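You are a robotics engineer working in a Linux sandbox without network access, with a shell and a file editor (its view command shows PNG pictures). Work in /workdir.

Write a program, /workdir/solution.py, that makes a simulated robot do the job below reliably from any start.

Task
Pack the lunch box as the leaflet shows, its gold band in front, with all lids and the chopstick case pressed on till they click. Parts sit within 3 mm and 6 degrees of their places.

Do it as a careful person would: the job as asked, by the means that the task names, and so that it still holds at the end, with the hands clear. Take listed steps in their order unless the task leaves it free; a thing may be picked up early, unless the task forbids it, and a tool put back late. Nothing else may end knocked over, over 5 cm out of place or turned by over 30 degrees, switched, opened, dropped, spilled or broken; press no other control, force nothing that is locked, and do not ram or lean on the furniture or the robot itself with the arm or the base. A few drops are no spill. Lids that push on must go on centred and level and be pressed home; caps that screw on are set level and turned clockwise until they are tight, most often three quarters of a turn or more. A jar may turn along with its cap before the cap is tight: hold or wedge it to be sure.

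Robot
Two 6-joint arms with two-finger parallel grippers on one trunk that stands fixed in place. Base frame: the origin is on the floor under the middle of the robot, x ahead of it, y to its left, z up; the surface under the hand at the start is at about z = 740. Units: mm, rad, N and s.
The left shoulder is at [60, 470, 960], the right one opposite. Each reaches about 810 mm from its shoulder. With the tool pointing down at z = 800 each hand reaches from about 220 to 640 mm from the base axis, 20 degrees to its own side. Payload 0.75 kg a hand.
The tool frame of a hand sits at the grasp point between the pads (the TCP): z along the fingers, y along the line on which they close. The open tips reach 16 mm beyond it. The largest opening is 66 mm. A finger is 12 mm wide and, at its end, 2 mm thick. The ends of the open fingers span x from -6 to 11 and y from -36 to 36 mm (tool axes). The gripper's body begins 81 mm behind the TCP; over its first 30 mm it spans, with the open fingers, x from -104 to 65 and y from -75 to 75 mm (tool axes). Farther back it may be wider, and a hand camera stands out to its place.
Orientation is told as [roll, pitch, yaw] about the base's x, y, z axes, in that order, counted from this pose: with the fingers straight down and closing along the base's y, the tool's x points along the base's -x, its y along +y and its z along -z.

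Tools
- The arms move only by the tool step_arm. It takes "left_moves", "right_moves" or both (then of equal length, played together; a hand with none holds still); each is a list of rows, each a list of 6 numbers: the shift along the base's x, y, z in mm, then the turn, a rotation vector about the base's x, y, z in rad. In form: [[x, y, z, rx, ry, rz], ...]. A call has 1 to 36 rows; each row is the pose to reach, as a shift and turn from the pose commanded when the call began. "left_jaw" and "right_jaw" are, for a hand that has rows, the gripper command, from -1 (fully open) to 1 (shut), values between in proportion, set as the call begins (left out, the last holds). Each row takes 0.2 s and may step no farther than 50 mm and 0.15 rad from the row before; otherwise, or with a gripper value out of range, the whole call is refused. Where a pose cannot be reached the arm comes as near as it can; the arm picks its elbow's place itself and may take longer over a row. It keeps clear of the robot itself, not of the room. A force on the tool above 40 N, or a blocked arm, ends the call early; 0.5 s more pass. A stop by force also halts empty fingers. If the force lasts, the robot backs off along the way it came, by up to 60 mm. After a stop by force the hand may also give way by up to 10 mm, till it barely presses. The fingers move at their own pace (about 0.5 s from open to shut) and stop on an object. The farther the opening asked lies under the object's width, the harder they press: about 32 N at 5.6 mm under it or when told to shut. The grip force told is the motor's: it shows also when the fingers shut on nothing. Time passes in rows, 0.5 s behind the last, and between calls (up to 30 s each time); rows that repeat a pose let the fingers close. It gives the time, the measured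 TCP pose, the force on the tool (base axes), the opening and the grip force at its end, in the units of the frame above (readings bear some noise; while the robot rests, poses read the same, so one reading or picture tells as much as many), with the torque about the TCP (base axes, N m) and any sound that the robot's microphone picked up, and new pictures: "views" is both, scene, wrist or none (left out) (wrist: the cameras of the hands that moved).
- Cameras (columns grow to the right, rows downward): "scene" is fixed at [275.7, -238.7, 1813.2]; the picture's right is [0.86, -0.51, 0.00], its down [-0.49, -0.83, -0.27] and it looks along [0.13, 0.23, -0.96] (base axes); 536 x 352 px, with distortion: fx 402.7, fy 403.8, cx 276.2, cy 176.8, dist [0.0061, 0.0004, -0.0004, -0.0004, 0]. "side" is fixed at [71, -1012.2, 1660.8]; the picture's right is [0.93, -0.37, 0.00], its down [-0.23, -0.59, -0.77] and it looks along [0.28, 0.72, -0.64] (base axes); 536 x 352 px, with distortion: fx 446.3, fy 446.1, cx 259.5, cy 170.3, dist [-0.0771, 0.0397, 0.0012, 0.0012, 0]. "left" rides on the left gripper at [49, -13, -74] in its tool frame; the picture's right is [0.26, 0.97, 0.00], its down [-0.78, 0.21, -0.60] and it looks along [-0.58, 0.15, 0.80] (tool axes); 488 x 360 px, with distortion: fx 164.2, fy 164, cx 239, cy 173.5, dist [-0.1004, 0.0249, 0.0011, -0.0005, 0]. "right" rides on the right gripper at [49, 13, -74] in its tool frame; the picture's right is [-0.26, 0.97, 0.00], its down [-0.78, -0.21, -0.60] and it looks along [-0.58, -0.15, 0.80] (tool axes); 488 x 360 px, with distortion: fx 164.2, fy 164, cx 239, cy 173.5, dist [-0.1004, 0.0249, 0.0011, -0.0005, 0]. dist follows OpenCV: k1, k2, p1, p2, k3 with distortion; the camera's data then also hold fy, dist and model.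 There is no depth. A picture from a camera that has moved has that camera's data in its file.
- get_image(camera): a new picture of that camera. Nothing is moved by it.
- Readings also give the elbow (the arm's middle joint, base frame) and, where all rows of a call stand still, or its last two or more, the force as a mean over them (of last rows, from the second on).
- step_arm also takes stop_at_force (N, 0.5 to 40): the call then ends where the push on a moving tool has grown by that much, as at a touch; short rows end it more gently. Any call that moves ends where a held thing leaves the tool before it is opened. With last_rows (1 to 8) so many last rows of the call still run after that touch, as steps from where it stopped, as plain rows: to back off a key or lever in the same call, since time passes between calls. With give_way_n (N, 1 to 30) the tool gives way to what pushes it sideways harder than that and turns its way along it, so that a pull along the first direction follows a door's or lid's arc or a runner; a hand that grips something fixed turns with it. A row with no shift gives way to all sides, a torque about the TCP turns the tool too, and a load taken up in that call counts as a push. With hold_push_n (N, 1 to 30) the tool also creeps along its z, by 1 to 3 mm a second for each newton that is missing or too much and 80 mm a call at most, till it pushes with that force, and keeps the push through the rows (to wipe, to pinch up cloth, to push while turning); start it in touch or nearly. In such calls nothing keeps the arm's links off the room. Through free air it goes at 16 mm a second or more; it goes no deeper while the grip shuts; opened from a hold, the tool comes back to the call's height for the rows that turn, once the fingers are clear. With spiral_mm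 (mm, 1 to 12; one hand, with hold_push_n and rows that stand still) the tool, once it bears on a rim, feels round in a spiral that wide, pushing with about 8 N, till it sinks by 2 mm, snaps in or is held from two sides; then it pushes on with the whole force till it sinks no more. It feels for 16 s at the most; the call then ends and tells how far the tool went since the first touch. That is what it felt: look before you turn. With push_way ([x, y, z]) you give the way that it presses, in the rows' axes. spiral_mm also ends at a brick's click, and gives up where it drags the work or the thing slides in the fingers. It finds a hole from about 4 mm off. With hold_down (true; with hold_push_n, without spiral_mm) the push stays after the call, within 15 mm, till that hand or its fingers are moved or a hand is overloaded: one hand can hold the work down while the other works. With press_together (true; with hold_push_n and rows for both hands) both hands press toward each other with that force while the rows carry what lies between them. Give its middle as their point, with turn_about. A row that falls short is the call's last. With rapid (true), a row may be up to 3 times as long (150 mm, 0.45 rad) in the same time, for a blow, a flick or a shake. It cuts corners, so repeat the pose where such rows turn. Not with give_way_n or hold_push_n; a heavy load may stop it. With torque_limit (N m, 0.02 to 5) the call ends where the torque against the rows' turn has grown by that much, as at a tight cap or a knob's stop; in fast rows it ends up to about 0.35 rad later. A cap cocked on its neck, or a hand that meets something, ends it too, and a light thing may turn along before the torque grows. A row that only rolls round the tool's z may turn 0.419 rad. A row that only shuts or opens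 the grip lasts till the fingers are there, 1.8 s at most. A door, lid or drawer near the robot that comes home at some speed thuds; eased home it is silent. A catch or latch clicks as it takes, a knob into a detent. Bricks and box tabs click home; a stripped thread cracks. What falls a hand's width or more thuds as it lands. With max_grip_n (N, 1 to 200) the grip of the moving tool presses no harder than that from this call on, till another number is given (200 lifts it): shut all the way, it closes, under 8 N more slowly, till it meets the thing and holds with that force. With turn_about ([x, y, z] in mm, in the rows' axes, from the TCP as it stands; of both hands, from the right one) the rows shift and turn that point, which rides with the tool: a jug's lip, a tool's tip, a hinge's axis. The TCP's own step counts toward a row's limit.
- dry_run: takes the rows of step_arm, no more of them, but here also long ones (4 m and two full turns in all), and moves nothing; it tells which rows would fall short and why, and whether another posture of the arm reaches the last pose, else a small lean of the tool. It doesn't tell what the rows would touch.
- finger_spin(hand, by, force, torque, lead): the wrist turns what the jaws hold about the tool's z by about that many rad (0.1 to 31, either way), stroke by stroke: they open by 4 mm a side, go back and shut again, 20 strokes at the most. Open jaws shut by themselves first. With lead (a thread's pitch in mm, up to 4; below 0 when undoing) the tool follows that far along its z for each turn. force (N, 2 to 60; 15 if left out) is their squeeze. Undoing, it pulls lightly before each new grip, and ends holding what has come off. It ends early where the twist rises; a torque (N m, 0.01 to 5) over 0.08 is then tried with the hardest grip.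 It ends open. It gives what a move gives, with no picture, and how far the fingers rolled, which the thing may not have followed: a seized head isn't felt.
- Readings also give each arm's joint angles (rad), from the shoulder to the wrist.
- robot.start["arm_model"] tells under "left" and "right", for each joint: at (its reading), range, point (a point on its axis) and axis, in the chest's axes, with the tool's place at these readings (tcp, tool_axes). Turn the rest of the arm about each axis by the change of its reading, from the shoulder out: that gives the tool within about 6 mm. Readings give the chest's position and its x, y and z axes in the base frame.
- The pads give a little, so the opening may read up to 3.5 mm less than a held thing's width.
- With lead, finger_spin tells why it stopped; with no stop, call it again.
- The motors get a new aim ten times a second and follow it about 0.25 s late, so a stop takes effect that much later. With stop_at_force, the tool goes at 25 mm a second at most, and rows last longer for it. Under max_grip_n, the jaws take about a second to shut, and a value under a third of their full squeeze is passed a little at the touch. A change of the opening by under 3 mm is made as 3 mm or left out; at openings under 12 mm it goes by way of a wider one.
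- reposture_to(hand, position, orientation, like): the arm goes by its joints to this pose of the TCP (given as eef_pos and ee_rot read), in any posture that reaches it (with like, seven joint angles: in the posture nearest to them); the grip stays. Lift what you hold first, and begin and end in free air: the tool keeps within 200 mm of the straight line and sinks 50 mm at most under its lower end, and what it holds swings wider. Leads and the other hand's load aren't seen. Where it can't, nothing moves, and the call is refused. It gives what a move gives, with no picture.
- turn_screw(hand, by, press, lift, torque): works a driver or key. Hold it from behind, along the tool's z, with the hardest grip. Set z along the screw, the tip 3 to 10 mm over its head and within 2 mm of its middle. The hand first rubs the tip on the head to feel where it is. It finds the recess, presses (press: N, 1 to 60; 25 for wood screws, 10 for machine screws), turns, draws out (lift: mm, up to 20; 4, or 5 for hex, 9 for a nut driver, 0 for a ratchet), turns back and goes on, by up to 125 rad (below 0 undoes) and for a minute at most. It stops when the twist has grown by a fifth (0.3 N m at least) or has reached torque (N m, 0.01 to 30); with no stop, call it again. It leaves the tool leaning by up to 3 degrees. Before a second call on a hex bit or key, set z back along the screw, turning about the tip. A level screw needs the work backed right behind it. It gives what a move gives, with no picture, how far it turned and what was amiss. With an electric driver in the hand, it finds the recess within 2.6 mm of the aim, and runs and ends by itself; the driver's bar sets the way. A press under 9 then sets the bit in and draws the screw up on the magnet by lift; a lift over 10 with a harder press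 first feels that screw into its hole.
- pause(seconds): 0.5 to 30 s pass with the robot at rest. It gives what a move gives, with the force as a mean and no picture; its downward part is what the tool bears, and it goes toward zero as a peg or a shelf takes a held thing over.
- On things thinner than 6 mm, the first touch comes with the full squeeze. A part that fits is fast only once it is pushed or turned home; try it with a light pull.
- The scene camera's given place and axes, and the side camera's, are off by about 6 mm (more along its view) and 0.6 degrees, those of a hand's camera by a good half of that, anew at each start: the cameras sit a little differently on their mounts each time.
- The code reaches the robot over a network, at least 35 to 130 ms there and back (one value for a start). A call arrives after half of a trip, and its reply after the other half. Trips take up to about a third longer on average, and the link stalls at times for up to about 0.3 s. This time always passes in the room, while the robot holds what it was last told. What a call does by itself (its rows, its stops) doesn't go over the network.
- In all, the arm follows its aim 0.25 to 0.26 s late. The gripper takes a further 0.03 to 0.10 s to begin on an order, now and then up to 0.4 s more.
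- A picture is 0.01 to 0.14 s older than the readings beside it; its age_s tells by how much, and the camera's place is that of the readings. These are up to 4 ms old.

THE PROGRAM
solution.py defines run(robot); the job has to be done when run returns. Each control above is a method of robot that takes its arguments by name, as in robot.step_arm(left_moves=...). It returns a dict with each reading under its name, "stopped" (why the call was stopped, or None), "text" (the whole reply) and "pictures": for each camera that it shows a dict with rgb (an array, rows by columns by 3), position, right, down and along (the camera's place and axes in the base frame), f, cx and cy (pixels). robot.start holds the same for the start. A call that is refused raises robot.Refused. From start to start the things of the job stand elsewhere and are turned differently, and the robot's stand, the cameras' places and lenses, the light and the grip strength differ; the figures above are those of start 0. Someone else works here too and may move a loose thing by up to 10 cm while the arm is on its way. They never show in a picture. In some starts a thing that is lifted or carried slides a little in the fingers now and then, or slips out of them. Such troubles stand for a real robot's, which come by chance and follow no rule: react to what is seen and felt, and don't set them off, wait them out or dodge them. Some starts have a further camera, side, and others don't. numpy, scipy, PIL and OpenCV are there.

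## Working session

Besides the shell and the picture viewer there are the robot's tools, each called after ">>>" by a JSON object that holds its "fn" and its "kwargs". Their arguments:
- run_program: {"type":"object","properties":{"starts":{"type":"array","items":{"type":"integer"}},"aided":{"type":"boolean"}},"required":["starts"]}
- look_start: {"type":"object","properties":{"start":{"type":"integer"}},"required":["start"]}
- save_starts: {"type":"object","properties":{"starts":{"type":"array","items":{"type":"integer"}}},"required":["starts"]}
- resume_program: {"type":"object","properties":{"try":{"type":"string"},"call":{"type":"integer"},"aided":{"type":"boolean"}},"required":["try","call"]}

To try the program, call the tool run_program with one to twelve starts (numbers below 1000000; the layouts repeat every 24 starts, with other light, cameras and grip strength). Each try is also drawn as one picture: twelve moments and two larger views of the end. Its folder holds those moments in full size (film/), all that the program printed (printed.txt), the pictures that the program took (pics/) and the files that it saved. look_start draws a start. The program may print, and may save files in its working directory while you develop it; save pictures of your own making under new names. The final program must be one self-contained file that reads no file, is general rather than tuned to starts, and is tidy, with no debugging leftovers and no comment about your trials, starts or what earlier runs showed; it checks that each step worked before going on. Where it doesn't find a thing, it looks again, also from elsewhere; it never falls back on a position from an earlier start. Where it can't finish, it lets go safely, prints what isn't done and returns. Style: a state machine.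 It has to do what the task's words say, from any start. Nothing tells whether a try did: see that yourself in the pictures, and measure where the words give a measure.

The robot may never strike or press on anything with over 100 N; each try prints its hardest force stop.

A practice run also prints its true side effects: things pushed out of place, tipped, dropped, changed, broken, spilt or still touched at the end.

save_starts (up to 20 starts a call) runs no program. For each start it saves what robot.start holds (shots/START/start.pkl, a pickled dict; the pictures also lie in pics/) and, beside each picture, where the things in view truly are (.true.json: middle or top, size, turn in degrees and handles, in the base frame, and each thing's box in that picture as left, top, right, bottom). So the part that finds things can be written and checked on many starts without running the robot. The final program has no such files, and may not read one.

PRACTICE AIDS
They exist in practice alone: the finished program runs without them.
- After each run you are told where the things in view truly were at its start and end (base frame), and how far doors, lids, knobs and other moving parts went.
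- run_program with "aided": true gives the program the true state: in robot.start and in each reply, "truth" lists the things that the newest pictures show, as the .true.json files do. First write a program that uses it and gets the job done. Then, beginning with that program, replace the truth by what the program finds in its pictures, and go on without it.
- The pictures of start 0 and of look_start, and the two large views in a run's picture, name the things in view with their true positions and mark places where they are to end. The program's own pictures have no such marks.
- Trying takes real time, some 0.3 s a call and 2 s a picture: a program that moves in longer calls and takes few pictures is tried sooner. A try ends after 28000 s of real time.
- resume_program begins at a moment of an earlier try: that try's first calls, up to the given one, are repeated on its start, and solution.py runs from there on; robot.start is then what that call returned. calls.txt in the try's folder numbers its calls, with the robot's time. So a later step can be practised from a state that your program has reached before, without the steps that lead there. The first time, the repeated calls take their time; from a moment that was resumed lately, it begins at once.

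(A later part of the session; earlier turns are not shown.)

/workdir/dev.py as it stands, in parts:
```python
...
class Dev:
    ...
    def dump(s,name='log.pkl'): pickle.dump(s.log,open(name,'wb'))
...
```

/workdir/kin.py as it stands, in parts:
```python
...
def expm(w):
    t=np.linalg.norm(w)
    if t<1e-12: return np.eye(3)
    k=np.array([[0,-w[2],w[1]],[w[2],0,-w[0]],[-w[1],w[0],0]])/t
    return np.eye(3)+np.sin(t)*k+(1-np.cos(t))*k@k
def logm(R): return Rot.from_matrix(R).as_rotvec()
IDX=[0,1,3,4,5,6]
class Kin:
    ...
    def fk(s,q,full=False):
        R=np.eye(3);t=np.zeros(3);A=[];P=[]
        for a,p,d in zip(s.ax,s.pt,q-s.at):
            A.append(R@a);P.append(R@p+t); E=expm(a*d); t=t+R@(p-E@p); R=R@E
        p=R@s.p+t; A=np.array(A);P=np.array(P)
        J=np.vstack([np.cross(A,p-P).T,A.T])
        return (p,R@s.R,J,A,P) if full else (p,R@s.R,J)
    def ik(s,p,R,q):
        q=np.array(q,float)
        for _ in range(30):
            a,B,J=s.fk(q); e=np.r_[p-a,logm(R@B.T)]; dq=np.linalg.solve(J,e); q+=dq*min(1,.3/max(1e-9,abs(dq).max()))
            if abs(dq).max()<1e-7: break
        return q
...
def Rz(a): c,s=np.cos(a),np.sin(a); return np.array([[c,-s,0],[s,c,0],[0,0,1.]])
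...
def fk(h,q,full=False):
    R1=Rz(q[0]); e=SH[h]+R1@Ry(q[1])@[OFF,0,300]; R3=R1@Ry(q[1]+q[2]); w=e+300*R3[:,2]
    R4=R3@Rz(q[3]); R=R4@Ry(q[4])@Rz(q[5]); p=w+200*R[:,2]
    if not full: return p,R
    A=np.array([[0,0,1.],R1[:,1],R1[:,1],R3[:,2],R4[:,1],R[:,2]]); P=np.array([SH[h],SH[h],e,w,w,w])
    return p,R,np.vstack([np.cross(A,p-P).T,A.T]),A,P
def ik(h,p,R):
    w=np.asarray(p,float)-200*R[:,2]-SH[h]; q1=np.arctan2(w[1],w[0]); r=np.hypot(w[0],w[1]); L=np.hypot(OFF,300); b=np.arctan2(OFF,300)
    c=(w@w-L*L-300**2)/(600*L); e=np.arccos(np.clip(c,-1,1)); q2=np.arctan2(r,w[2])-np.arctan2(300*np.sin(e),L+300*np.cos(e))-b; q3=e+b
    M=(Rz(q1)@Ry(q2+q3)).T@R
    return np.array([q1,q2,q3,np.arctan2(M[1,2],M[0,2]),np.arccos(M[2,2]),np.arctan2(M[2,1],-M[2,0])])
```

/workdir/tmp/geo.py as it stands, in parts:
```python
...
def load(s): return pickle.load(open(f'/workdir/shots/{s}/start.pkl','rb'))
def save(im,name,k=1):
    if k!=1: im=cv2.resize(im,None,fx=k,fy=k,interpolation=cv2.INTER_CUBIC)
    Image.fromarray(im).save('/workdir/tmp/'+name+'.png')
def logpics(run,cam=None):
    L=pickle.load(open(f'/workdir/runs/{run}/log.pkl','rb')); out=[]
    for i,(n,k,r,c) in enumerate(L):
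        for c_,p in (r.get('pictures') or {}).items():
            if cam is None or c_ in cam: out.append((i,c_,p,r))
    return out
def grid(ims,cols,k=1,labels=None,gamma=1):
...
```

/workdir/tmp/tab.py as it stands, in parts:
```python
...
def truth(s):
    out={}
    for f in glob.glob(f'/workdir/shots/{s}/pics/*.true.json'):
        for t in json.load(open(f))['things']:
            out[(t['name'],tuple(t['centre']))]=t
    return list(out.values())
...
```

```bash
cd /workdir; cat > tmp/j2.py <<'E'
import sys; sys.path.insert(0,'/workdir')
from kin import *; from dev import rot; import pickle
np.set_printoptions(suppress=True,precision=1,linewidth=170)
L=pickle.load(open('/workdir/runs/008_start9/log.pkl','rb'))
h='right'
for i in list(range(17,27))+list(range(42,51)):
    n,a,r,c=L[i]
    print(i,n[:5],r['time_s'],np.array(r[h+'_eef_pos'])-c[h][0],r[h+'_ee_rot'],r[h+'_joint angles'],'|',r['left_eef_pos'],r['left_ee_rot'])
for i in (60,90,120):
    r=L[i][2]; q=np.array(r[h+'_joint angles'])[IDX]; print(fk(h,q)[0]-r[h+'_eef_pos'], (ik(h,r[h+'_eef_pos'],rot(r[h+'_ee_rot']))-q)*1000)
E
python3 tmp/j2.py
```

```text
17 step_ 36.4 [-6.3 -0.6 -2.3] [0.012, -0.154, 0.084] [0.524, -0.016, 0.0, 2.049, -0.065, 0.967, 0.471] | [302.2, 429.4, 1001.2] [0.002, 0.016, 0.0]
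18 step_ 37.7 [ 1.1  0.3 10. ] [0.007, -0.003, 0.003] [0.559, 0.0, 0.0, 2.096, 0.005, 1.04, 0.552] | [302.2, 429.4, 1001.2] [0.002, 0.016, 0.0]
19 pause 40.3 [0.1 0.6 9.3] [0.005, -0.002, 0.003] [0.56, 0.0, 0.0, 2.098, 0.005, 1.04, 0.555] | [302.2, 429.4, 1001.2] [0.002, 0.014, 0.0]
20 pause 42.9 [-0.3  0.4  9. ] [0.005, 0.0, 0.003] [0.562, 0.0, 0.0, 2.1, 0.005, 1.04, 0.555] | [302.1, 429.4, 1001.3] [0.002, 0.014, 0.0]
21 pause 45.5 [-0.7  0.4  8.8] [0.003, 0.0, 0.003] [0.562, 0.0, 0.0, 2.1, 0.005, 1.04, 0.555] | [302.1, 429.4, 1001.3] [0.002, 0.014, 0.0]
22 step_ 46.3 [0.7 0.3 9.3] [0.004, 0.002, 0.002] [0.562, 0.002, 0.0, 2.101, 0.005, 1.04, 0.557] | [302.1, 429.4, 1001.3] [0.002, 0.014, 0.0]
23 step_ 47.2 [0.9 0.8 9.8] [0.005, 0.009, 0.002] [0.564, 0.003, 0.0, 2.101, 0.01, 1.044, 0.555] | [302.1, 429.4, 1001.3] [0.002, 0.014, 0.0]
24 step_ 48.0 [ 0.7 -0.1  9.4] [0.002, 0.014, 0.0] [0.564, 0.003, 0.0, 2.107, 0.01, 1.044, 0.557] | [302.1, 429.4, 1001.3] [0.002, 0.014, 0.0]
25 step_ 48.9 [1.  0.1 9.5] [0.0, 0.017, -0.002] [0.567, 0.005, 0.0, 2.108, 0.01, 1.044, 0.56] | [302.1, 429.5, 1001.3] [0.002, 0.014, 0.0]
26 step_ 53.3 [-0.5 -1.3  2.7] [-0.009, 0.011, 0.005] [0.911, 0.805, 0.0, 0.773, 0.003, 1.578, 0.904] | [302.0, 429.5, 1001.4] [0.002, 0.014, 0.0]
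42 pause 85.9 [ 1.3 -0.8  5.4] [-0.003, 0.002, 0.005] [0.909, 0.801, 0.0, 0.773, 0.0, 1.571, 0.904] | [302.0, 429.5, 1001.8] [0.002, 0.012, 0.0]
43 pause 88.5 [ 1.1 -1.   4.8] [-0.003, 0.002, 0.005] [0.911, 0.801, 0.0, 0.773, 0.0, 1.571, 0.904] | [301.9, 429.5, 1001.8] [0.002, 0.012, 0.0]
44 pause 91.1 [ 0.9 -1.1  4.3] [-0.005, 0.003, 0.005] [0.911, 0.803, 0.0, 0.775, 0.0, 1.573, 0.904] | [301.9, 429.5, 1001.9] [0.002, 0.012, 0.0]
45 step_ 91.9 [ 1.2 -2.   2.6] [-0.01, 0.009, 0.003] [0.911, 0.803, 0.0, 0.785, 0.0, 1.567, 0.908] | [301.9, 429.5, 1001.9] [0.002, 0.012, 0.0]
46 step_ 92.7 [ 0.6 -3.3  2. ] [-0.018, 0.016, 0.003] [0.913, 0.803, 0.0, 0.792, 0.002, 1.571, 0.909] | [301.9, 429.5, 1001.9] [0.002, 0.012, 0.0]
47 step_ 93.5 [ 1.1 -2.3  3.7] [-0.018, 0.018, 0.001] [0.916, 0.803, 0.0, 0.792, 0.003, 1.571, 0.913] | [301.9, 429.5, 1001.9] [0.002, 0.012, 0.0]
48 step_ 94.3 [ 0.2 -2.4  3.1] [-0.021, 0.03, 0.002] [0.916, 0.806, 0.0, 0.792, 0.01, 1.578, 0.915] | [301.9, 429.5, 1001.9] [0.002, 0.012, 0.0]
49 step_ 100.4 [ -1.9  -0.  -13.3] [-0.248, 0.138, 2.677] [0.867, 0.705, 0.0, 0.934, -0.077, 1.229, -1.812] | [301.9, 429.5, 1001.9] [0.002, 0.012, 0.0]
50 pause 101.5 [ -1.9  -0.  -13.1] [-0.248, 0.138, 2.677] [0.866, 0.703, 0.0, 0.935, -0.077, 1.229, -1.812] | [301.9, 429.5, 1001.9] [0.002, 0.012, 0.0]
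[ 0.1  0.2 -0.2] [-0.9 -0.8  0.8  2.4  0.8  1.1]
[-0.  -0.2 -0.2] [ 0.7  0.1 -0.5 -1.6  0.2  1.3]
[ 0.2 -0.6 -0.1] [ 0.3  0.7 -1.3  2.3 -0.7  0.3]
```

```bash
cd /workdir; ls; cat dev.py; cat kin.py
```

```text
__pycache__
dev.py
kin.py
pics
runs
shots
solution.py
start0
tmp
import numpy as np, pickle, time
from scipy.spatial.transform import Rotation as Rot
R0=np.diag([-1.,1,-1])
def rot(r): return Rot.from_euler('xyz',r).as_matrix()@R0
class Dev:
    verbose=True
    def __init__(s,robot):
        s.robot=robot; s.r=robot.start; s.log=[('start',None,robot.start,None)]
        s.cmd={h:(np.array(s.r[h+'_eef_pos'],float),rot(s.r[h+'_ee_rot'])) for h in ('left','right')}
    def meas(s,h): return np.array(s.r[h+'_eef_pos'],float),rot(s.r[h+'_ee_rot'])
    def call(s,name,**k):
        r=getattr(s.robot,name)(**k)
        if 'left_eef_pos' in r: s.r=r
        s.log.append((name,k,r,dict(s.cmd))); return r
    def go(s,h,p,R=None,step=30,hold=0,**k):
        p0,Ra=s.cmd[h]; R=Ra if R is None else R
        d=np.array(p,float)-p0; w=Rot.from_matrix(R@Ra.T).as_rotvec()
        n=int(max(1,np.ceil(np.linalg.norm(d)/step),np.ceil(np.linalg.norm(w)/.12)))
        if n+hold>36:
            s.go(h,p0+d/2,Rot.from_rotvec(w/2).as_matrix()@Ra,step); return s.go(h,p,R,step,hold,**k)
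        rows=[[float(x) for x in np.r_[d,w]*(i+1)/n] for i in range(n)]; rows+=[rows[-1]]*hold
        s.cmd[h]=(np.array(p,float),R)
        r=s.call('step_arm',**{h+'_moves':rows},**k)
        mp,mR=s.meas(h)
        if s.verbose: print(len(s.log)-1,h,'t',r['time_s'],'cmd',np.round(p,1),'err',np.round(mp-p,1),np.round(np.degrees(Rot.from_matrix(mR@R.T).as_rotvec()),2),'F',r[h+'_force'],'w',r[h+'_gripper_width'],r[h+'_grip_force'],r['stopped'])
        return r
    def dump(s,name='log.pkl'): pickle.dump(s.log,open(name,'wb'))
CAM={'left':np.array([49,-13,-74.]),'right':np.array([49,13,-74.])}
from kin import *
def qgo(s,h,qs,**k):
    "rows through joint targets qs (each one row)"
    p0,Ra=s.cmd[h]; rows=[]
    for q in qs:
        p,R=fk(h,q); rows.append([float(x) for x in np.r_[p-p0,logm(R@Ra.T)]])
    s.cmd[h]=(p,R)
    return s.call('step_arm',**{h+'_moves':rows},**k)
def qto(s,h,q,**k):
    q0=ik(h,*s.cmd[h]); n=int(np.ceil(max(1,np.abs((q-q0)*[600/35,600/35,500/35,1/.09,1/.09,1/.11]).max(),np.linalg.norm(fk(h,q)[0]-s.cmd[h][0])/30,np.linalg.norm(logm(fk(h,q)[1]@s.cmd[h][1].T))/.1)))
    qs=[q0+(q-q0)*(i+1)/n for i in range(n)]
    while len(qs)>36: s.qgo(h,qs[:30]); qs=qs[30:]
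    return s.qgo(h,qs,**k)
Dev.qgo=qgo; Dev.qto=qto
import numpy as np
from scipy.spatial.transform import Rotation as Rot
def expm(w):
    t=np.linalg.norm(w)
    if t<1e-12: return np.eye(3)
    k=np.array([[0,-w[2],w[1]],[w[2],0,-w[0]],[-w[1],w[0],0]])/t
    return np.eye(3)+np.sin(t)*k+(1-np.cos(t))*k@k
def logm(R): return Rot.from_matrix(R).as_rotvec()
IDX=[0,1,3,4,5,6]
class Kin:
    def __init__(s,m):
        s.at=np.array(m['at'])[IDX]; s.pt=np.array(m['point'])[IDX]+[0,0,960]; s.ax=np.array(m['axis'])[IDX]; s.ax/=np.linalg.norm(s.ax,axis=1)[:,None]
        s.p=np.array(m['tcp'])+[0,0,960]; s.R=Rot.from_matrix(np.array(m['tool_axes']).T).as_matrix()
    def fk(s,q,full=False):
        R=np.eye(3);t=np.zeros(3);A=[];P=[]
        for a,p,d in zip(s.ax,s.pt,q-s.at):
            A.append(R@a);P.append(R@p+t); E=expm(a*d); t=t+R@(p-E@p); R=R@E
        p=R@s.p+t; A=np.array(A);P=np.array(P)
        J=np.vstack([np.cross(A,p-P).T,A.T])
        return (p,R@s.R,J,A,P) if full else (p,R@s.R,J)
    def ik(s,p,R,q):
        q=np.array(q,float)
        for _ in range(30):
            a,B,J=s.fk(q); e=np.r_[p-a,logm(R@B.T)]; dq=np.linalg.solve(J,e); q+=dq*min(1,.3/max(1e-9,abs(dq).max()))
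            if abs(dq).max()<1e-7: break
        return q
SH={'left':np.array([60,470,960.]),'right':np.array([60,-470,960.])}
def Rz(a): c,s=np.cos(a),np.sin(a); return np.array([[c,-s,0],[s,c,0],[0,0,1.]])
def Ry(a): c,s=np.cos(a),np.sin(a); return np.array([[c,0,s],[0,1.,0],[-s,0,c]])
OFF=59.5
def fk(h,q,full=False):
    R1=Rz(q[0]); e=SH[h]+R1@Ry(q[1])@[OFF,0,300]; R3=R1@Ry(q[1]+q[2]); w=e+300*R3[:,2]
    R4=R3@Rz(q[3]); R=R4@Ry(q[4])@Rz(q[5]); p=w+200*R[:,2]
    if not full: return p,R
    A=np.array([[0,0,1.],R1[:,1],R1[:,1],R3[:,2],R4[:,1],R[:,2]]); P=np.array([SH[h],SH[h],e,w,w,w])
    return p,R,np.vstack([np.cross(A,p-P).T,A.T]),A,P
def ik(h,p,R):
    w=np.asarray(p,float)-200*R[:,2]-SH[h]; q1=np.arctan2(w[1],w[0]); r=np.hypot(w[0],w[1]); L=np.hypot(OFF,300); b=np.arctan2(OFF,300)
    c=(w@w-L*L-300**2)/(600*L); e=np.arccos(np.clip(c,-1,1)); q2=np.arctan2(r,w[2])-np.arctan2(300*np.sin(e),L+300*np.cos(e))-b; q3=e+b
    M=(Rz(q1)@Ry(q2+q3)).T@R
    return np.array([q1,q2,q3,np.arctan2(M[1,2],M[0,2]),np.arccos(M[2,2]),np.arctan2(M[2,1],-M[2,0])])
```

```bash
cd /workdir; cat tmp/geo.py; cat tmp/tab.py; cat tmp/stack.py; cat solution.py; ls runs
```

```text
import numpy as np, cv2, pickle
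from PIL import Image
def K(p): return np.array([[p['f'],0,p['cx']],[0,p.get('fy',p['f']),p['cy']],[0,0,1.]])
def RC(p): return np.array([p['right'],p['down'],p['along']]).T
def ray(p,uv):
    n=cv2.undistortPointsIter(np.array(uv,float).reshape(-1,1,2),K(p),np.array(p['dist'],float),None,None,(3,50,1e-8)).reshape(-1,2)
    d=np.c_[n,np.ones(len(n))]@RC(p).T
    return d/np.linalg.norm(d,axis=1)[:,None]
def onz(p,uv,z):
    d=ray(p,uv); o=np.array(p['position']); return o+d*((z-o[2])/d[:,2])[:,None]
def tri(obs):
    A=np.zeros((3,3));b=np.zeros(3)
    for p,uv in obs:
        d=ray(p,[uv])[0]; M=np.eye(3)-np.outer(d,d); A+=M; b+=M@p['position']
    return np.linalg.solve(A,b)
def load(s): return pickle.load(open(f'/workdir/shots/{s}/start.pkl','rb'))
def save(im,name,k=1):
    if k!=1: im=cv2.resize(im,None,fx=k,fy=k,interpolation=cv2.INTER_CUBIC)
    Image.fromarray(im).save('/workdir/tmp/'+name+'.png')
def logpics(run,cam=None):
    L=pickle.load(open(f'/workdir/runs/{run}/log.pkl','rb')); out=[]
    for i,(n,k,r,c) in enumerate(L):
        for c_,p in (r.get('pictures') or {}).items():
            if cam is None or c_ in cam: out.append((i,c_,p,r))
    return out
def grid(ims,cols,k=1,labels=None,gamma=1):
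    out=[]
    for j,im in enumerate(ims):
        if gamma!=1: im=(255*(im/255.)**gamma).astype(np.uint8)
        if k!=1: im=cv2.resize(im,None,fx=k,fy=k,interpolation=cv2.INTER_CUBIC)
        im=np.ascontiguousarray(im).copy()
        if labels: cv2.putText(im,str(labels[j]),(5,18),0,.6,(255,255,0),2)
        out.append(im)
    H=max(i.shape[0] for i in out);W=max(i.shape[1] for i in out)
    out=[cv2.copyMakeBorder(i,0,H-i.shape[0],0,W-i.shape[1],0) for i in out]
    while len(out)%cols: out.append(np.zeros_like(out[0]))
    return np.vstack([np.hstack(out[i:i+cols]) for i in range(0,len(out),cols)])
import json,glob
def truth(s):
    out={}
    for f in glob.glob(f'/workdir/shots/{s}/pics/*.true.json'):
        for t in json.load(open(f))['things']:
            out[(t['name'],tuple(t['centre']))]=t
    return list(out.values())
if __name__=='__main__':
  names=sorted({t['name'] for s in range(24) for t in truth(s)})
  for n in names:
    print(n)
    for s in range(24):
        print('  ',s,[ (tuple(int(x) for x in t['centre']),t['yaw'],tuple(int(x) for x in t['size'])) for t in truth(s) if t['name']==n])
from geo import *
BL=np.array([605,118,745.]);BR=np.array([649,-296,745.])
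eu=(BR-BL)/np.linalg.norm(BR-BL); nx=np.array([-eu[1],eu[0],0]); ev=nx*.49+np.array([0,0,.872])
def proj(p,X):
    c=(X-p['position'])@RC(p); n=c[...,:2]/c[...,2:]
    k1,k2,p1,p2,k3=p['dist']; x,y=n[...,0],n[...,1]; r2=x*x+y*y; g=1+k1*r2+k2*r2*r2
    return np.stack([p['f']*(x*g+2*p1*x*y+p2*(r2+2*x*x))+p['cx'],p['fy']*(y*g+p1*(r2+2*y*y)+2*p2*x*y)+p['cy']],-1)
def rect(p,u0,v0,S,W,Hh,H=np.eye(3)):
    x,y=np.meshgrid(np.arange(W),np.arange(Hh)); q=np.stack([x,y,np.ones_like(x)],-1)@H.T; x=q[...,0]/q[...,2];y=q[...,1]/q[...,2]
    X=BL+(u0+(x-W/2)/S)[...,None]*eu+(v0-(y-Hh/2)/S)[...,None]*ev
    m=proj(p,X).astype(np.float32)
    return cv2.remap(p['rgb'],m[...,0],m[...,1],cv2.INTER_LANCZOS4)
pan={4:((360,222),(3,4,5)),3:((260,222),(6,7,8)),2:((160,222),(9,10,11)),6:((160,138),(16,17,18)),7:((260,138),(19,20,21)),8:((360,138),(22,23,24))}
for k,((u,v),idx) in pan.items():
    P=[p[2] for s in (58,34,10) for p in logpics(f'005_start{s}',('right',)) if p[0] in idx]
    P=[P[1]]+P[:1]+P[2:]
    S=3;W,Hh=330,300
    def g(im): 
        x=np.log(cv2.cvtColor(im,cv2.COLOR_RGB2GRAY).astype(np.float32)+10); return x-cv2.GaussianBlur(x,(0,0),25)
    ref=rect(P[0],u,v-8,S,W,Hh); acc=[]
    for p in P:
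        im=rect(p,u,v-8,S,W,Hh)
        r=cv2.matchTemplate(cv2.copyMakeBorder(g(im),30,30,30,30,0),g(ref)[70:-70,60:-60],cv2.TM_CCOEFF_NORMED); yy,xx=np.unravel_index(r.argmax(),r.shape)
        T=np.array([[1,0,xx-90],[0,1,yy-100],[0,0,1.]])
        im=rect(p,u,v-8,S,W,Hh,T)
        mask=np.zeros((Hh,W),np.uint8); mask[50:-40,30:-30]=1
        try: cc,H=cv2.findTransformECC(g(ref),g(im),np.eye(3,dtype=np.float32),cv2.MOTION_HOMOGRAPHY,(3,200,1e-6),mask,3)
        except Exception as e: print('x'); continue
        D=np.diag([1/5,1/5,1]); 
        im=rect(p,u,v-8,S,W*5,Hh*5,T@H@D) if False else None
        x=T@H.astype(float)@D
        xx,yy=np.meshgrid(np.arange(W*5),np.arange(Hh*5)); q=np.stack([xx,yy,np.ones_like(xx)],-1)@x.T; a=q[...,0]/q[...,2];b=q[...,1]/q[...,2]
        X=BL+(u+(a-W/2)/S)[...,None]*eu+(v-8-(b-Hh/2)/S)[...,None]*ev
        m=proj(p,X).astype(np.float32); im=cv2.remap(p['rgb'],m[...,0],m[...,1],cv2.INTER_LANCZOS4).astype(float)
        print(k,round(cc,3),end='; ')
        if cc>.93: acc.append(im/im[500:1000,400:1200].mean((0,1))*[150,135,125])
    M=np.mean(acc,0); M=M+1.0*(M-cv2.GaussianBlur(M,(0,0),7))
    save(np.clip(M,0,255).astype(np.uint8),f'pan{k}')
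import sys; sys.path.insert(0,'/workdir')
from dev import *
np.set_printoptions(suppress=True,precision=1,linewidth=170)
def run(robot):
    d=Dev(robot); d.verbose=False
    for h in d.cmd: d.cmd[h]=(d.cmd[h][0],rot([0,0,0]))
    d.go('left',[300,430,1000]); d.go('right',[300,-400,1000])
    f=open('fr.txt','w')
    def show(h,t): print(h,t,(ik(h,*d.meas(h))-ik(h,*d.cmd[h]))*1000,d.r[h+'_force'],file=f)
    for h,sg in (('right',-1),('left',1)):
        for p in ([330,sg*300,900],[400,sg*30,920]):
            q=ik(h,p,rot([0,0,0])); d.qto(h,q); show(h,'arrive')
            D=np.array([.04,.04,.06,.08,.08,.08])
            for s in (np.ones(6),np.array([1,-1,1,-1,1,-1])):
              for u in (1,-1):
                d.qto(h,q+u*s*D); d.qto(h,q); show(h,f'from {u*s}')
            d.call('pause',seconds=3); show(h,'pause')
            for amp in (1,-1):
                A=np.array([.008,.018,-.02,.015,.015,.012])*amp
                d.qgo(h,[q+A*(-1)**i*(1-i/12) for i in range(13)]); show(h,f'dither')
                d.qgo(h,[q+A*(-1)**(i//2)*(1-(i//2)/8) for i in range(17)]); show(h,f'dither2')
            d.qto(h,q-D); d.qto(h,q)
            show(h,'from below')
            for i in range(3):
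                d.call('pause',seconds=2); show(h,'pause2')
            for i in range(4):
                d.qgo(h,[q+.002*(i+1)]); show(h,'step+2')
        rng=np.random.default_rng(5+sg); n=0
        while n<26:
            c=np.array([448,20,770.])+rng.uniform(-1,1,3)*[40,60,0]; yaw=rng.uniform(-2.2,2.2)-sg*.8; az=-sg*.8+rng.normal()*.5; t=rng.uniform(0,.55)
            R=expm(t*np.array([np.sin(az),-np.cos(az),0]))@rot([0,0,yaw])
            v=R@np.array([-.25,0,1.]); p=c-v*rng.uniform(170,290)/abs(v[2])-R@CAM[h]
            q=ik(h,p,R)
            if q[2]<.5 or q[1]>1.15 or abs(q[5])>2.8 or q[4]>2.1 or p[2]<850 or p[0]>520: continue
            n+=1; d.qto(h,q); d.call('pause',seconds=.5); d.qgo(h,[q],views='wrist')
            if n%5==0:
                d.qto(h,q+[.04,-.04,-.04,.1,.1,.1]);d.qto(h,q); d.qgo(h,[q],views='wrist')
                d.qto(h,q-[.04,-.02,-.02,.1,.1,.1]);d.qto(h,q); d.qgo(h,[q],views='wrist')
        d.qto(h,ik(h,[300,sg*430,1000],rot([0,0,0])),views='scene')
    d.dump()
003_start23
004_start10
005_start10
005_start34
005_start58
006_start58
007_start33
007_start9
008_start33
008_start9
```

```bash
cd /workdir/tmp; cat > m1.py <<'E'
from geo import *
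P=logpics('008_start33',('left','right'))
print(len(P),[p[0] for p in P])
sel=P[0:36:6]+P[36:72:6]
save(grid([p[2]['rgb'] for p in sel],4,1,[f'{p[0]}{p[1][0]}' for p in sel]),'a')
E
python m1.py
```

```text
74 [0, 0, 51, 54, 57, 60, 63, 66, 69, 72, 75, 78, 81, 84, 87, 90, 93, 96, 100, 104, 107, 110, 113, 116, 119, 122, 125, 128, 131, 134, 137, 140, 143, 146, 149, 152, 155, 158, 208, 211, 214, 217, 220, 223, 226, 229, 232, 235, 238, 241, 244, 247, 250, 253, 256, 259, 262, 265, 268, 271, 274, 277, 280, 283, 286, 289, 292, 295, 298, 301, 304, 307, 310, 313]
```

View /workdir/tmp/a.png

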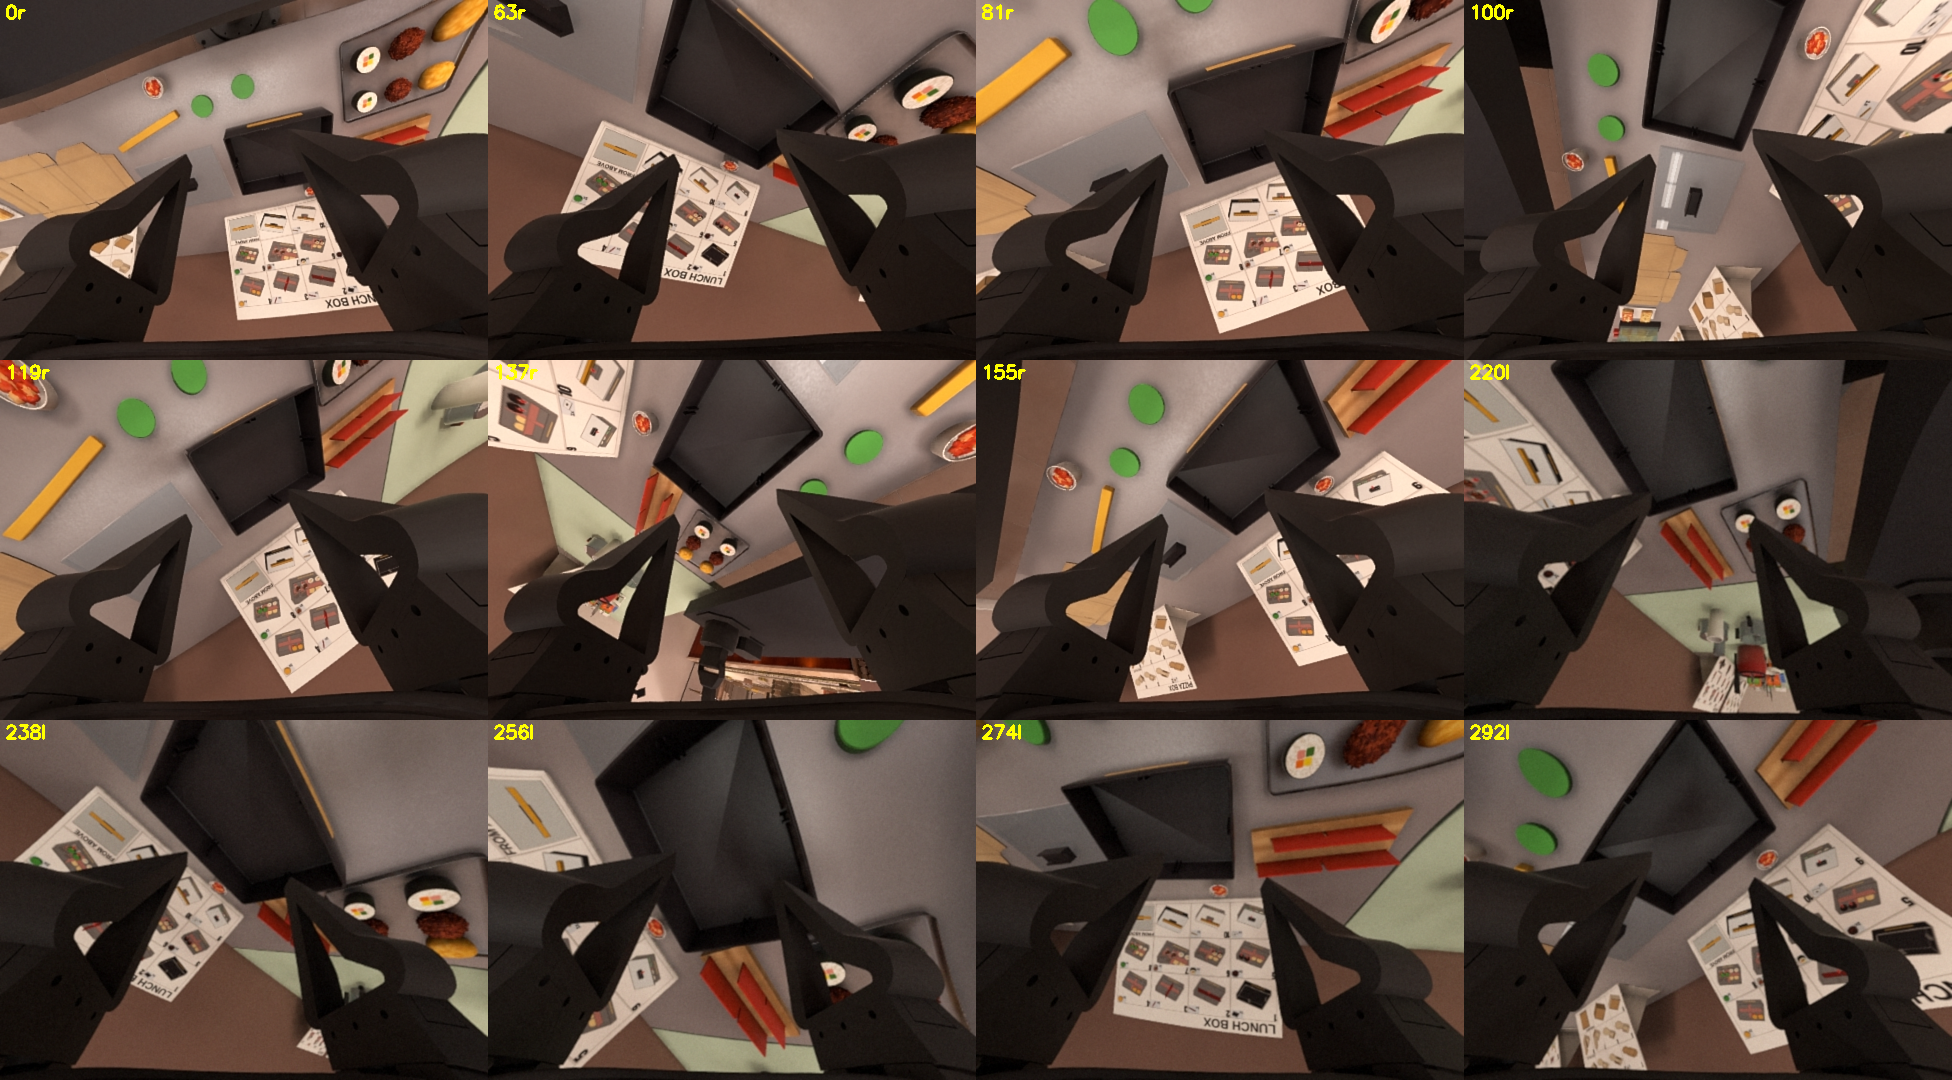

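View /workdir/start0/pics/000_scene.png

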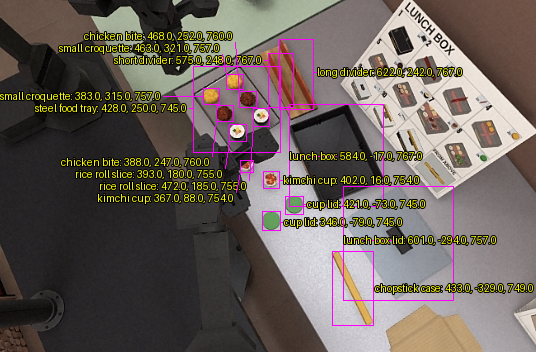

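```bash
cd /workdir/tmp; cat > vis.py <<'E'
import numpy as np, cv2, sys
sys.path.insert(0,'/workdir')
from kin import *
from scipy.ndimage import map_coordinates
class View:
    def __init__(s,pic):
        s.rgb=np.asarray(pic['rgb']); s.p=np.array(pic['position'],float)
        s.R=Rot.from_matrix(np.array([pic['right'],pic['down'],pic['along']]).T).as_matrix()
        s.f=np.array([pic['f'],pic.get('fy',pic['f'])]); s.c=np.array([pic['cx'],pic['cy']]); s.k=np.array(pic.get('dist',[0]*5),float)
        s.H,s.W=s.rgb.shape[:2]; s.mask=np.zeros((s.H,s.W),bool)
    def cam2px(s,c):
        n=c[...,:2]/np.maximum(c[...,2:],1e-3); k1,k2,p1,p2,k3=s.k; x,y=n[...,0],n[...,1]; r2=x*x+y*y; g=1+r2*(k1+r2*(k2+r2*k3))
        return np.stack([x*g+2*p1*x*y+p2*(r2+2*x*x),y*g+p1*(r2+2*y*y)+2*p2*x*y],-1)*s.f+s.c
    def px(s,X): return s.cam2px((X-s.p)@s.R)
    def px2cam(s,uv):
        K=np.array([[s.f[0],0,s.c[0]],[0,s.f[1],s.c[1]],[0,0,1]])
        n=cv2.undistortPointsIter(np.array(uv,float).reshape(-1,1,2),K,s.k,None,None,(3,50,1e-8)).reshape(-1,2)
        return np.c_[n,np.ones(len(n))]
    def onz(s,uv,z):
        d=s.px2cam(uv)@s.R.T; return s.p+d*((z-s.p[2])/d[:,2])[:,None]
def sample(img,uv): return map_coordinates(img,[uv[...,1],uv[...,0]],order=1,mode='nearest')
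def box_sil(size,eye,step=5):
    "points, tangents, outward normals-hint on the silhouette of a cuboid (centre of base at 0)"
    lo=np.array([-size[0]/2,-size[1]/2,0.]); hi=np.array([size[0]/2,size[1]/2,size[2]]); P=[];T=[];N=[];I=[]
    vis=lambda a,sg: eye[a]>hi[a] if sg>0 else eye[a]<lo[a]
    for a in range(3):
        b,c=(a+1)%3,(a+2)%3
        for sb in (-1,1):
            for sc in (-1,1):
                if vis(b,sb)!=vis(c,sc):
                    t=np.arange(lo[a]+3,hi[a]-2.9,step); p=np.zeros((len(t),3)); p[:,a]=t; p[:,b]=hi[b] if sb>0 else lo[b]; p[:,c]=hi[c] if sc>0 else lo[c]
                    n=np.zeros(3); n[b]=sb; n[c]=sc
                    P.append(p);T.append(np.tile(np.eye(3)[a],(len(t),1)));N.append(np.tile(n,(len(t),1)))
    return np.vstack(P),np.vstack(T),np.vstack(N)
def normals(v,X,T,N):
    u=v.px(X); t=v.px(X+T*.5)-u; n=np.c_[t[:,1],-t[:,0]]; n/=np.linalg.norm(n,axis=1)[:,None]+1e-12
    return u,n*np.sign(((v.px(X+N*.5)-u)*n).sum(1))[:,None]
def fit_cam(v,Rb,tb,size=(228,173,54),ranges=(22,14,8,4,2.5,2.5),sig=(25,.1),dbg=None):
    g=v.rgb.astype(np.float32).mean(2); g=cv2.GaussianBlur(g,(0,0),.6)
    lg=np.log(g+25)
    p0,R0=v.p.copy(),v.R.copy()
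    for rg in ranges:
        P,T,N=box_sil(size,(v.p-tb)@Rb); X=P@Rb.T+tb; T=T@Rb.T; N=N@Rb.T
        u,n=normals(v,X,T,N); c=(X-v.p)@v.R
        ok=(c[:,2]>20)&(np.hypot(c[:,0],c[:,1])<2.2*c[:,2])&(u[:,0]>3)&(u[:,0]<v.W-4)&(u[:,1]>3)&(u[:,1]<v.H-4)
        X,u,n=X[ok],u[ok],n[ok]
        ds=np.arange(-rg-1,rg+1.01,.5); S=u[:,None]+ds[None,:,None]*n[:,None]
        pr=sample(lg if rg>5 else g,S); m=sample(v.mask.astype(np.float32),S)>0
        gr=pr[:,2:]-pr[:,:-2]; gr[m[:,1:-1]]=0
        if rg>5: gr=gr*(sample(g,S-2*n[:,None])[:,1:-1]<75)
        j=np.clip(gr.argmax(1),1,gr.shape[1]-2); i=np.arange(len(j)); a,b,c_=gr[i,j-1],gr[i,j],gr[i,j+1]
        d=ds[1:-1][j]+.5*np.clip(.5*(a-c_)/np.minimum(a-2*b+c_,-1e-6),-1,1)
        ok=(b>(.1 if rg>5 else 8))&(a>0)&(c_>0)
        X,n,tg=X[ok],n[ok],(u+d[:,None]*n)[ok]
        for it in range(8):
            r=((v.px(X)-tg)*n).sum(1); J=np.zeros((len(r),6)); c=(X-v.p)@v.R
            for k in range(6):
                e=np.eye(3)[k%3]; dc=-e@v.R*.01 if k<3 else -np.cross(e,X-v.p)@v.R*1e-4
                J[:,k]=((v.cam2px(c+dc)-v.cam2px(c))*n).sum(1)/(.01 if k<3 else 1e-4)
            sc=max(.3,rg/(2+it*1.5)); w=1/(1+(r/sc)**2)**2/sc**2/4
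            Pi=np.diag([1/sig[0]**2]*3+[1/sig[1]**2]*3); e0=np.r_[v.p-p0,logm(v.R@R0.T)]
            Hs=J.T@(J*w[:,None]); dx=-np.linalg.solve(Hs+Pi,J.T@(w*r)+Pi@e0); v.p=v.p+dx[:3]; v.R=expm(dx[3:])@v.R
    if dbg is not None: dbg.update(tg=tg,r=r,X=X)
    return Hs,np.sum(abs(r)<.6),np.median(abs(r))
def finger_mask(ims):
    m=np.max([im.astype(np.float32).mean(2) for im in ims],0)<85
    return cv2.dilate(cv2.morphologyEx(m.astype(np.uint8),cv2.MORPH_OPEN,np.ones((2,2))),np.ones((7,7)))>0
E
cat > e1.py <<'E'
from geo import *
from vis import *
import json
from tab import truth
np.set_printoptions(suppress=True,precision=2,linewidth=170)
t=[t for t in truth(9) if t['name']=='lunch box'][0]; print(t)
Rb=Rz(np.radians(t['yaw'])); tb=np.r_[t['centre'][:2],740.]
out={}
for run in ('008_start9','008_start33'):
  for h in ('left','right'):
    P=logpics(run,(h,)); M=finger_mask([p[2]['rgb'] for p in P]); ims=[]; D=[]
    for i,_,p,r in P:
        best=None
        v=View(p); v.mask=M; p0,R0=v.p.copy(),v.R.copy()
        if D: 
            ER=np.median([logm(d['R0'].T@d['R']) for d in D],0); 
        for tr in range(6):
            v=View(p); v.mask=M; dbg={}
            if D and tr%2==0: v.R=v.R@expm(ER)
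            if tr>1: v.R=v.R@expm(np.random.randn(3)*.04)
            try: H,n,med=fit_cam(v,Rb,tb,dbg=dbg)
            except Exception as e: continue
            if best is None or n>best[0]: best=(n,med,H,v,dbg)
        n,med,H,v,dbg=best
        im=cv2.resize(v.rgb,None,fx=1,fy=1)
        for a,b in zip(dbg['tg'],dbg['r']): cv2.circle(im,tuple(int(round(x)) for x in a),1,(0,255,0) if abs(b)<.6 else (255,0,0),-1)
        ims.append(im)
        D.append(dict(i=i,p0=p0,R0=R0,p=v.p,R=v.R,H=H,n=n,med=med,r={k:x for k,x in r.items() if k!='pictures'}))
        if run[-1]=='9' and h=='right': print(i,n,round(med,2),v.p-p0,np.degrees(logm(v.R@R0.T)),np.degrees(logm(R0.T@v.R)))
    out[run,h]=D; save(grid(ims[1:13],4),f'e_{run}_{h}')
pickle.dump(out,open('e1.pkl','wb'))
E
time python e1.py
```

```text
{'name': 'lunch box', 'centre': [448.0, 20.0, 767.0], 'size': [228.0, 173.0, 54.0], 'yaw': -90.0, 'tilt': 0, 'foot_top_z': [740.0, 794.0], 'box': [-64, -48, 100, 122]}
0 94 0.2 [-23.79  -6.88 -11.89] [ 1.45 -3.73  0.75] [-3.26  2.31  0.82]
51 127 0.07 [-0.78  2.39 -3.78] [ 0.6   0.32 -0.25] [-0.53 -0.43  0.21]
54 117 0.08 [ 2.62  1.05 -4.4 ] [ 0.55  0.59 -0.28] [-0.19  0.33  0.76]
57 126 0.07 [ 0.1   1.32 -4.8 ] [ 0.66  0.69 -0.28] [-0.88 -0.39  0.24]
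60 105 0.08 [-3.4   1.67 -3.69] [ 0.94 -0.59 -0.19] [-0.39 -0.95 -0.47]
63 108 0.13 [-6.7   0.94 -3.32] [ 0.73 -0.91 -0.01] [-1.15 -0.07  0.21]
66 103 0.1 [-9.14  0.22 -4.93] [ 0.81 -1.5   0.12] [-1.7  -0.13 -0.02]
69 107 0.12 [-6.39  0.59 -3.02] [ 0.73 -0.84  0.1 ] [-1.1   0.05  0.18]
72 145 0.09 [ 0.99  2.46 -3.08] [-0.11  0.03 -0.11] [ 0.03 -0.15 -0.  ]
75 134 0.13 [-1.26 -2.05 -4.64] [ 0.58 -0.35 -0.15] [0.05 0.39 0.57]
78 152 0.08 [-3.54  0.59 -5.  ] [ 0.4  -0.23 -0.12] [-0.39 -0.03  0.27]
81 107 0.18 [-8.55  7.93  1.41] [-1.56 -0.41 -0.7 ] [-0.87 -1.38 -0.65]
84 158 0.11 [-5.35  1.1  -4.58] [ 0.15 -0.62 -0.41] [-0.66  0.03  0.38]
87 159 0.11 [-4.3   1.9  -2.74] [-0.02 -0.31 -0.39] [-0.43 -0.16  0.2 ]
90 161 0.08 [-4.    0.99 -3.35] [ 0.1  -0.36 -0.38] [-0.43 -0.09  0.31]
93 104 0.23 [-15.85  -4.76 -11.05] [ 1.25 -3.46  0.34] [-2.4   2.71  0.73]
96 131 0.08 [-0.13  1.48 -4.35] [ 0.8   0.63 -0.29] [-0.9  -0.56  0.09]
100 102 0.07 [-2.18 -0.63 -4.12] [ 0.37 -0.41 -0.16] [0.22 0.33 0.41]
104 108 0.12 [-0.69  1.9  -2.79] [ 0.54  0.53 -0.7 ] [-0.4  -0.82  0.48]
107 109 0.1 [ 1.47  0.94 -4.18] [ 0.88  0.49 -0.29] [-0.8  -0.22  0.65]
110 110 0.15 [ 1.6   1.6  -3.92] [ 0.81  0.52 -0.33] [-0.72 -0.2   0.7 ]
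113 105 0.08 [ 1.38  0.78 -4.05] [ 0.88  0.44 -0.35] [-0.78 -0.28  0.64]
116 133 0.13 [ 1.98 -1.01 -3.97] [ 1.32  0.39 -0.32] [-1.06  0.2   0.91]
119 126 0.18 [-4.23  6.63  2.16] [-0.78 -0.33 -0.79] [-0.88 -0.75  0.1 ]
122 88 0.05 [-0.09  2.9  -3.82] [ 0.91 -0.15 -0.37] [-0.96 -0.11  0.24]
125 74 0.1 [ 0.97  1.54 -3.83] [ 0.76  0.69 -0.51] [-0.67 -0.7   0.61]
128 109 0.07 [-2.16 -0.67 -4.32] [ 0.42 -0.62 -0.7 ] [-0.11  0.43  0.92]
131 110 0.06 [-1.88 -0.78 -4.04] [ 0.48 -0.54 -0.69] [-0.03  0.39  0.92]
134 110 0.07 [-2.75 -0.3  -4.38] [ 0.39 -0.73 -0.7 ] [-0.18  0.51  0.94]
137 117 0.1 [ 3.38  2.23 -3.09] [ 0.69  1.3  -0.26] [-1.23  0.    0.84]
140 102 0.28 [-4.69  7.01  1.33] [-0.97  0.14 -0.55] [ 0.43 -0.98 -0.34]
143 136 0.06 [ 2.54  0.26 -3.14] [ 0.96  0.97 -0.34] [-1.06 -0.47  0.78]
146 89 0.14 [-7.56  0.08 -6.58] [ 0.81 -1.54  0.17] [-1.72 -0.31 -0.14]
149 98 0.22 [-3.82  7.43 -5.3 ] [-1.36 -0.33  0.01] [-1.18 -0.42 -0.62]
152 97 0.25 [-2.09  9.93 -4.7 ] [-1.76 -0.   -0.12] [-1.27 -0.87 -0.87]
155 95 0.19 [-2.64  5.12 -5.23] [-0.87 -0.21 -0.17] [-0.78 -0.4  -0.26]
158 123 0.18 [-2.89 -6.41 -3.93] [ 1.44  0.13 -0.34] [ 1.24 -0.41  0.72]
real	0m40.323s
user	0m40.269s
sys	0m0.135s
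```

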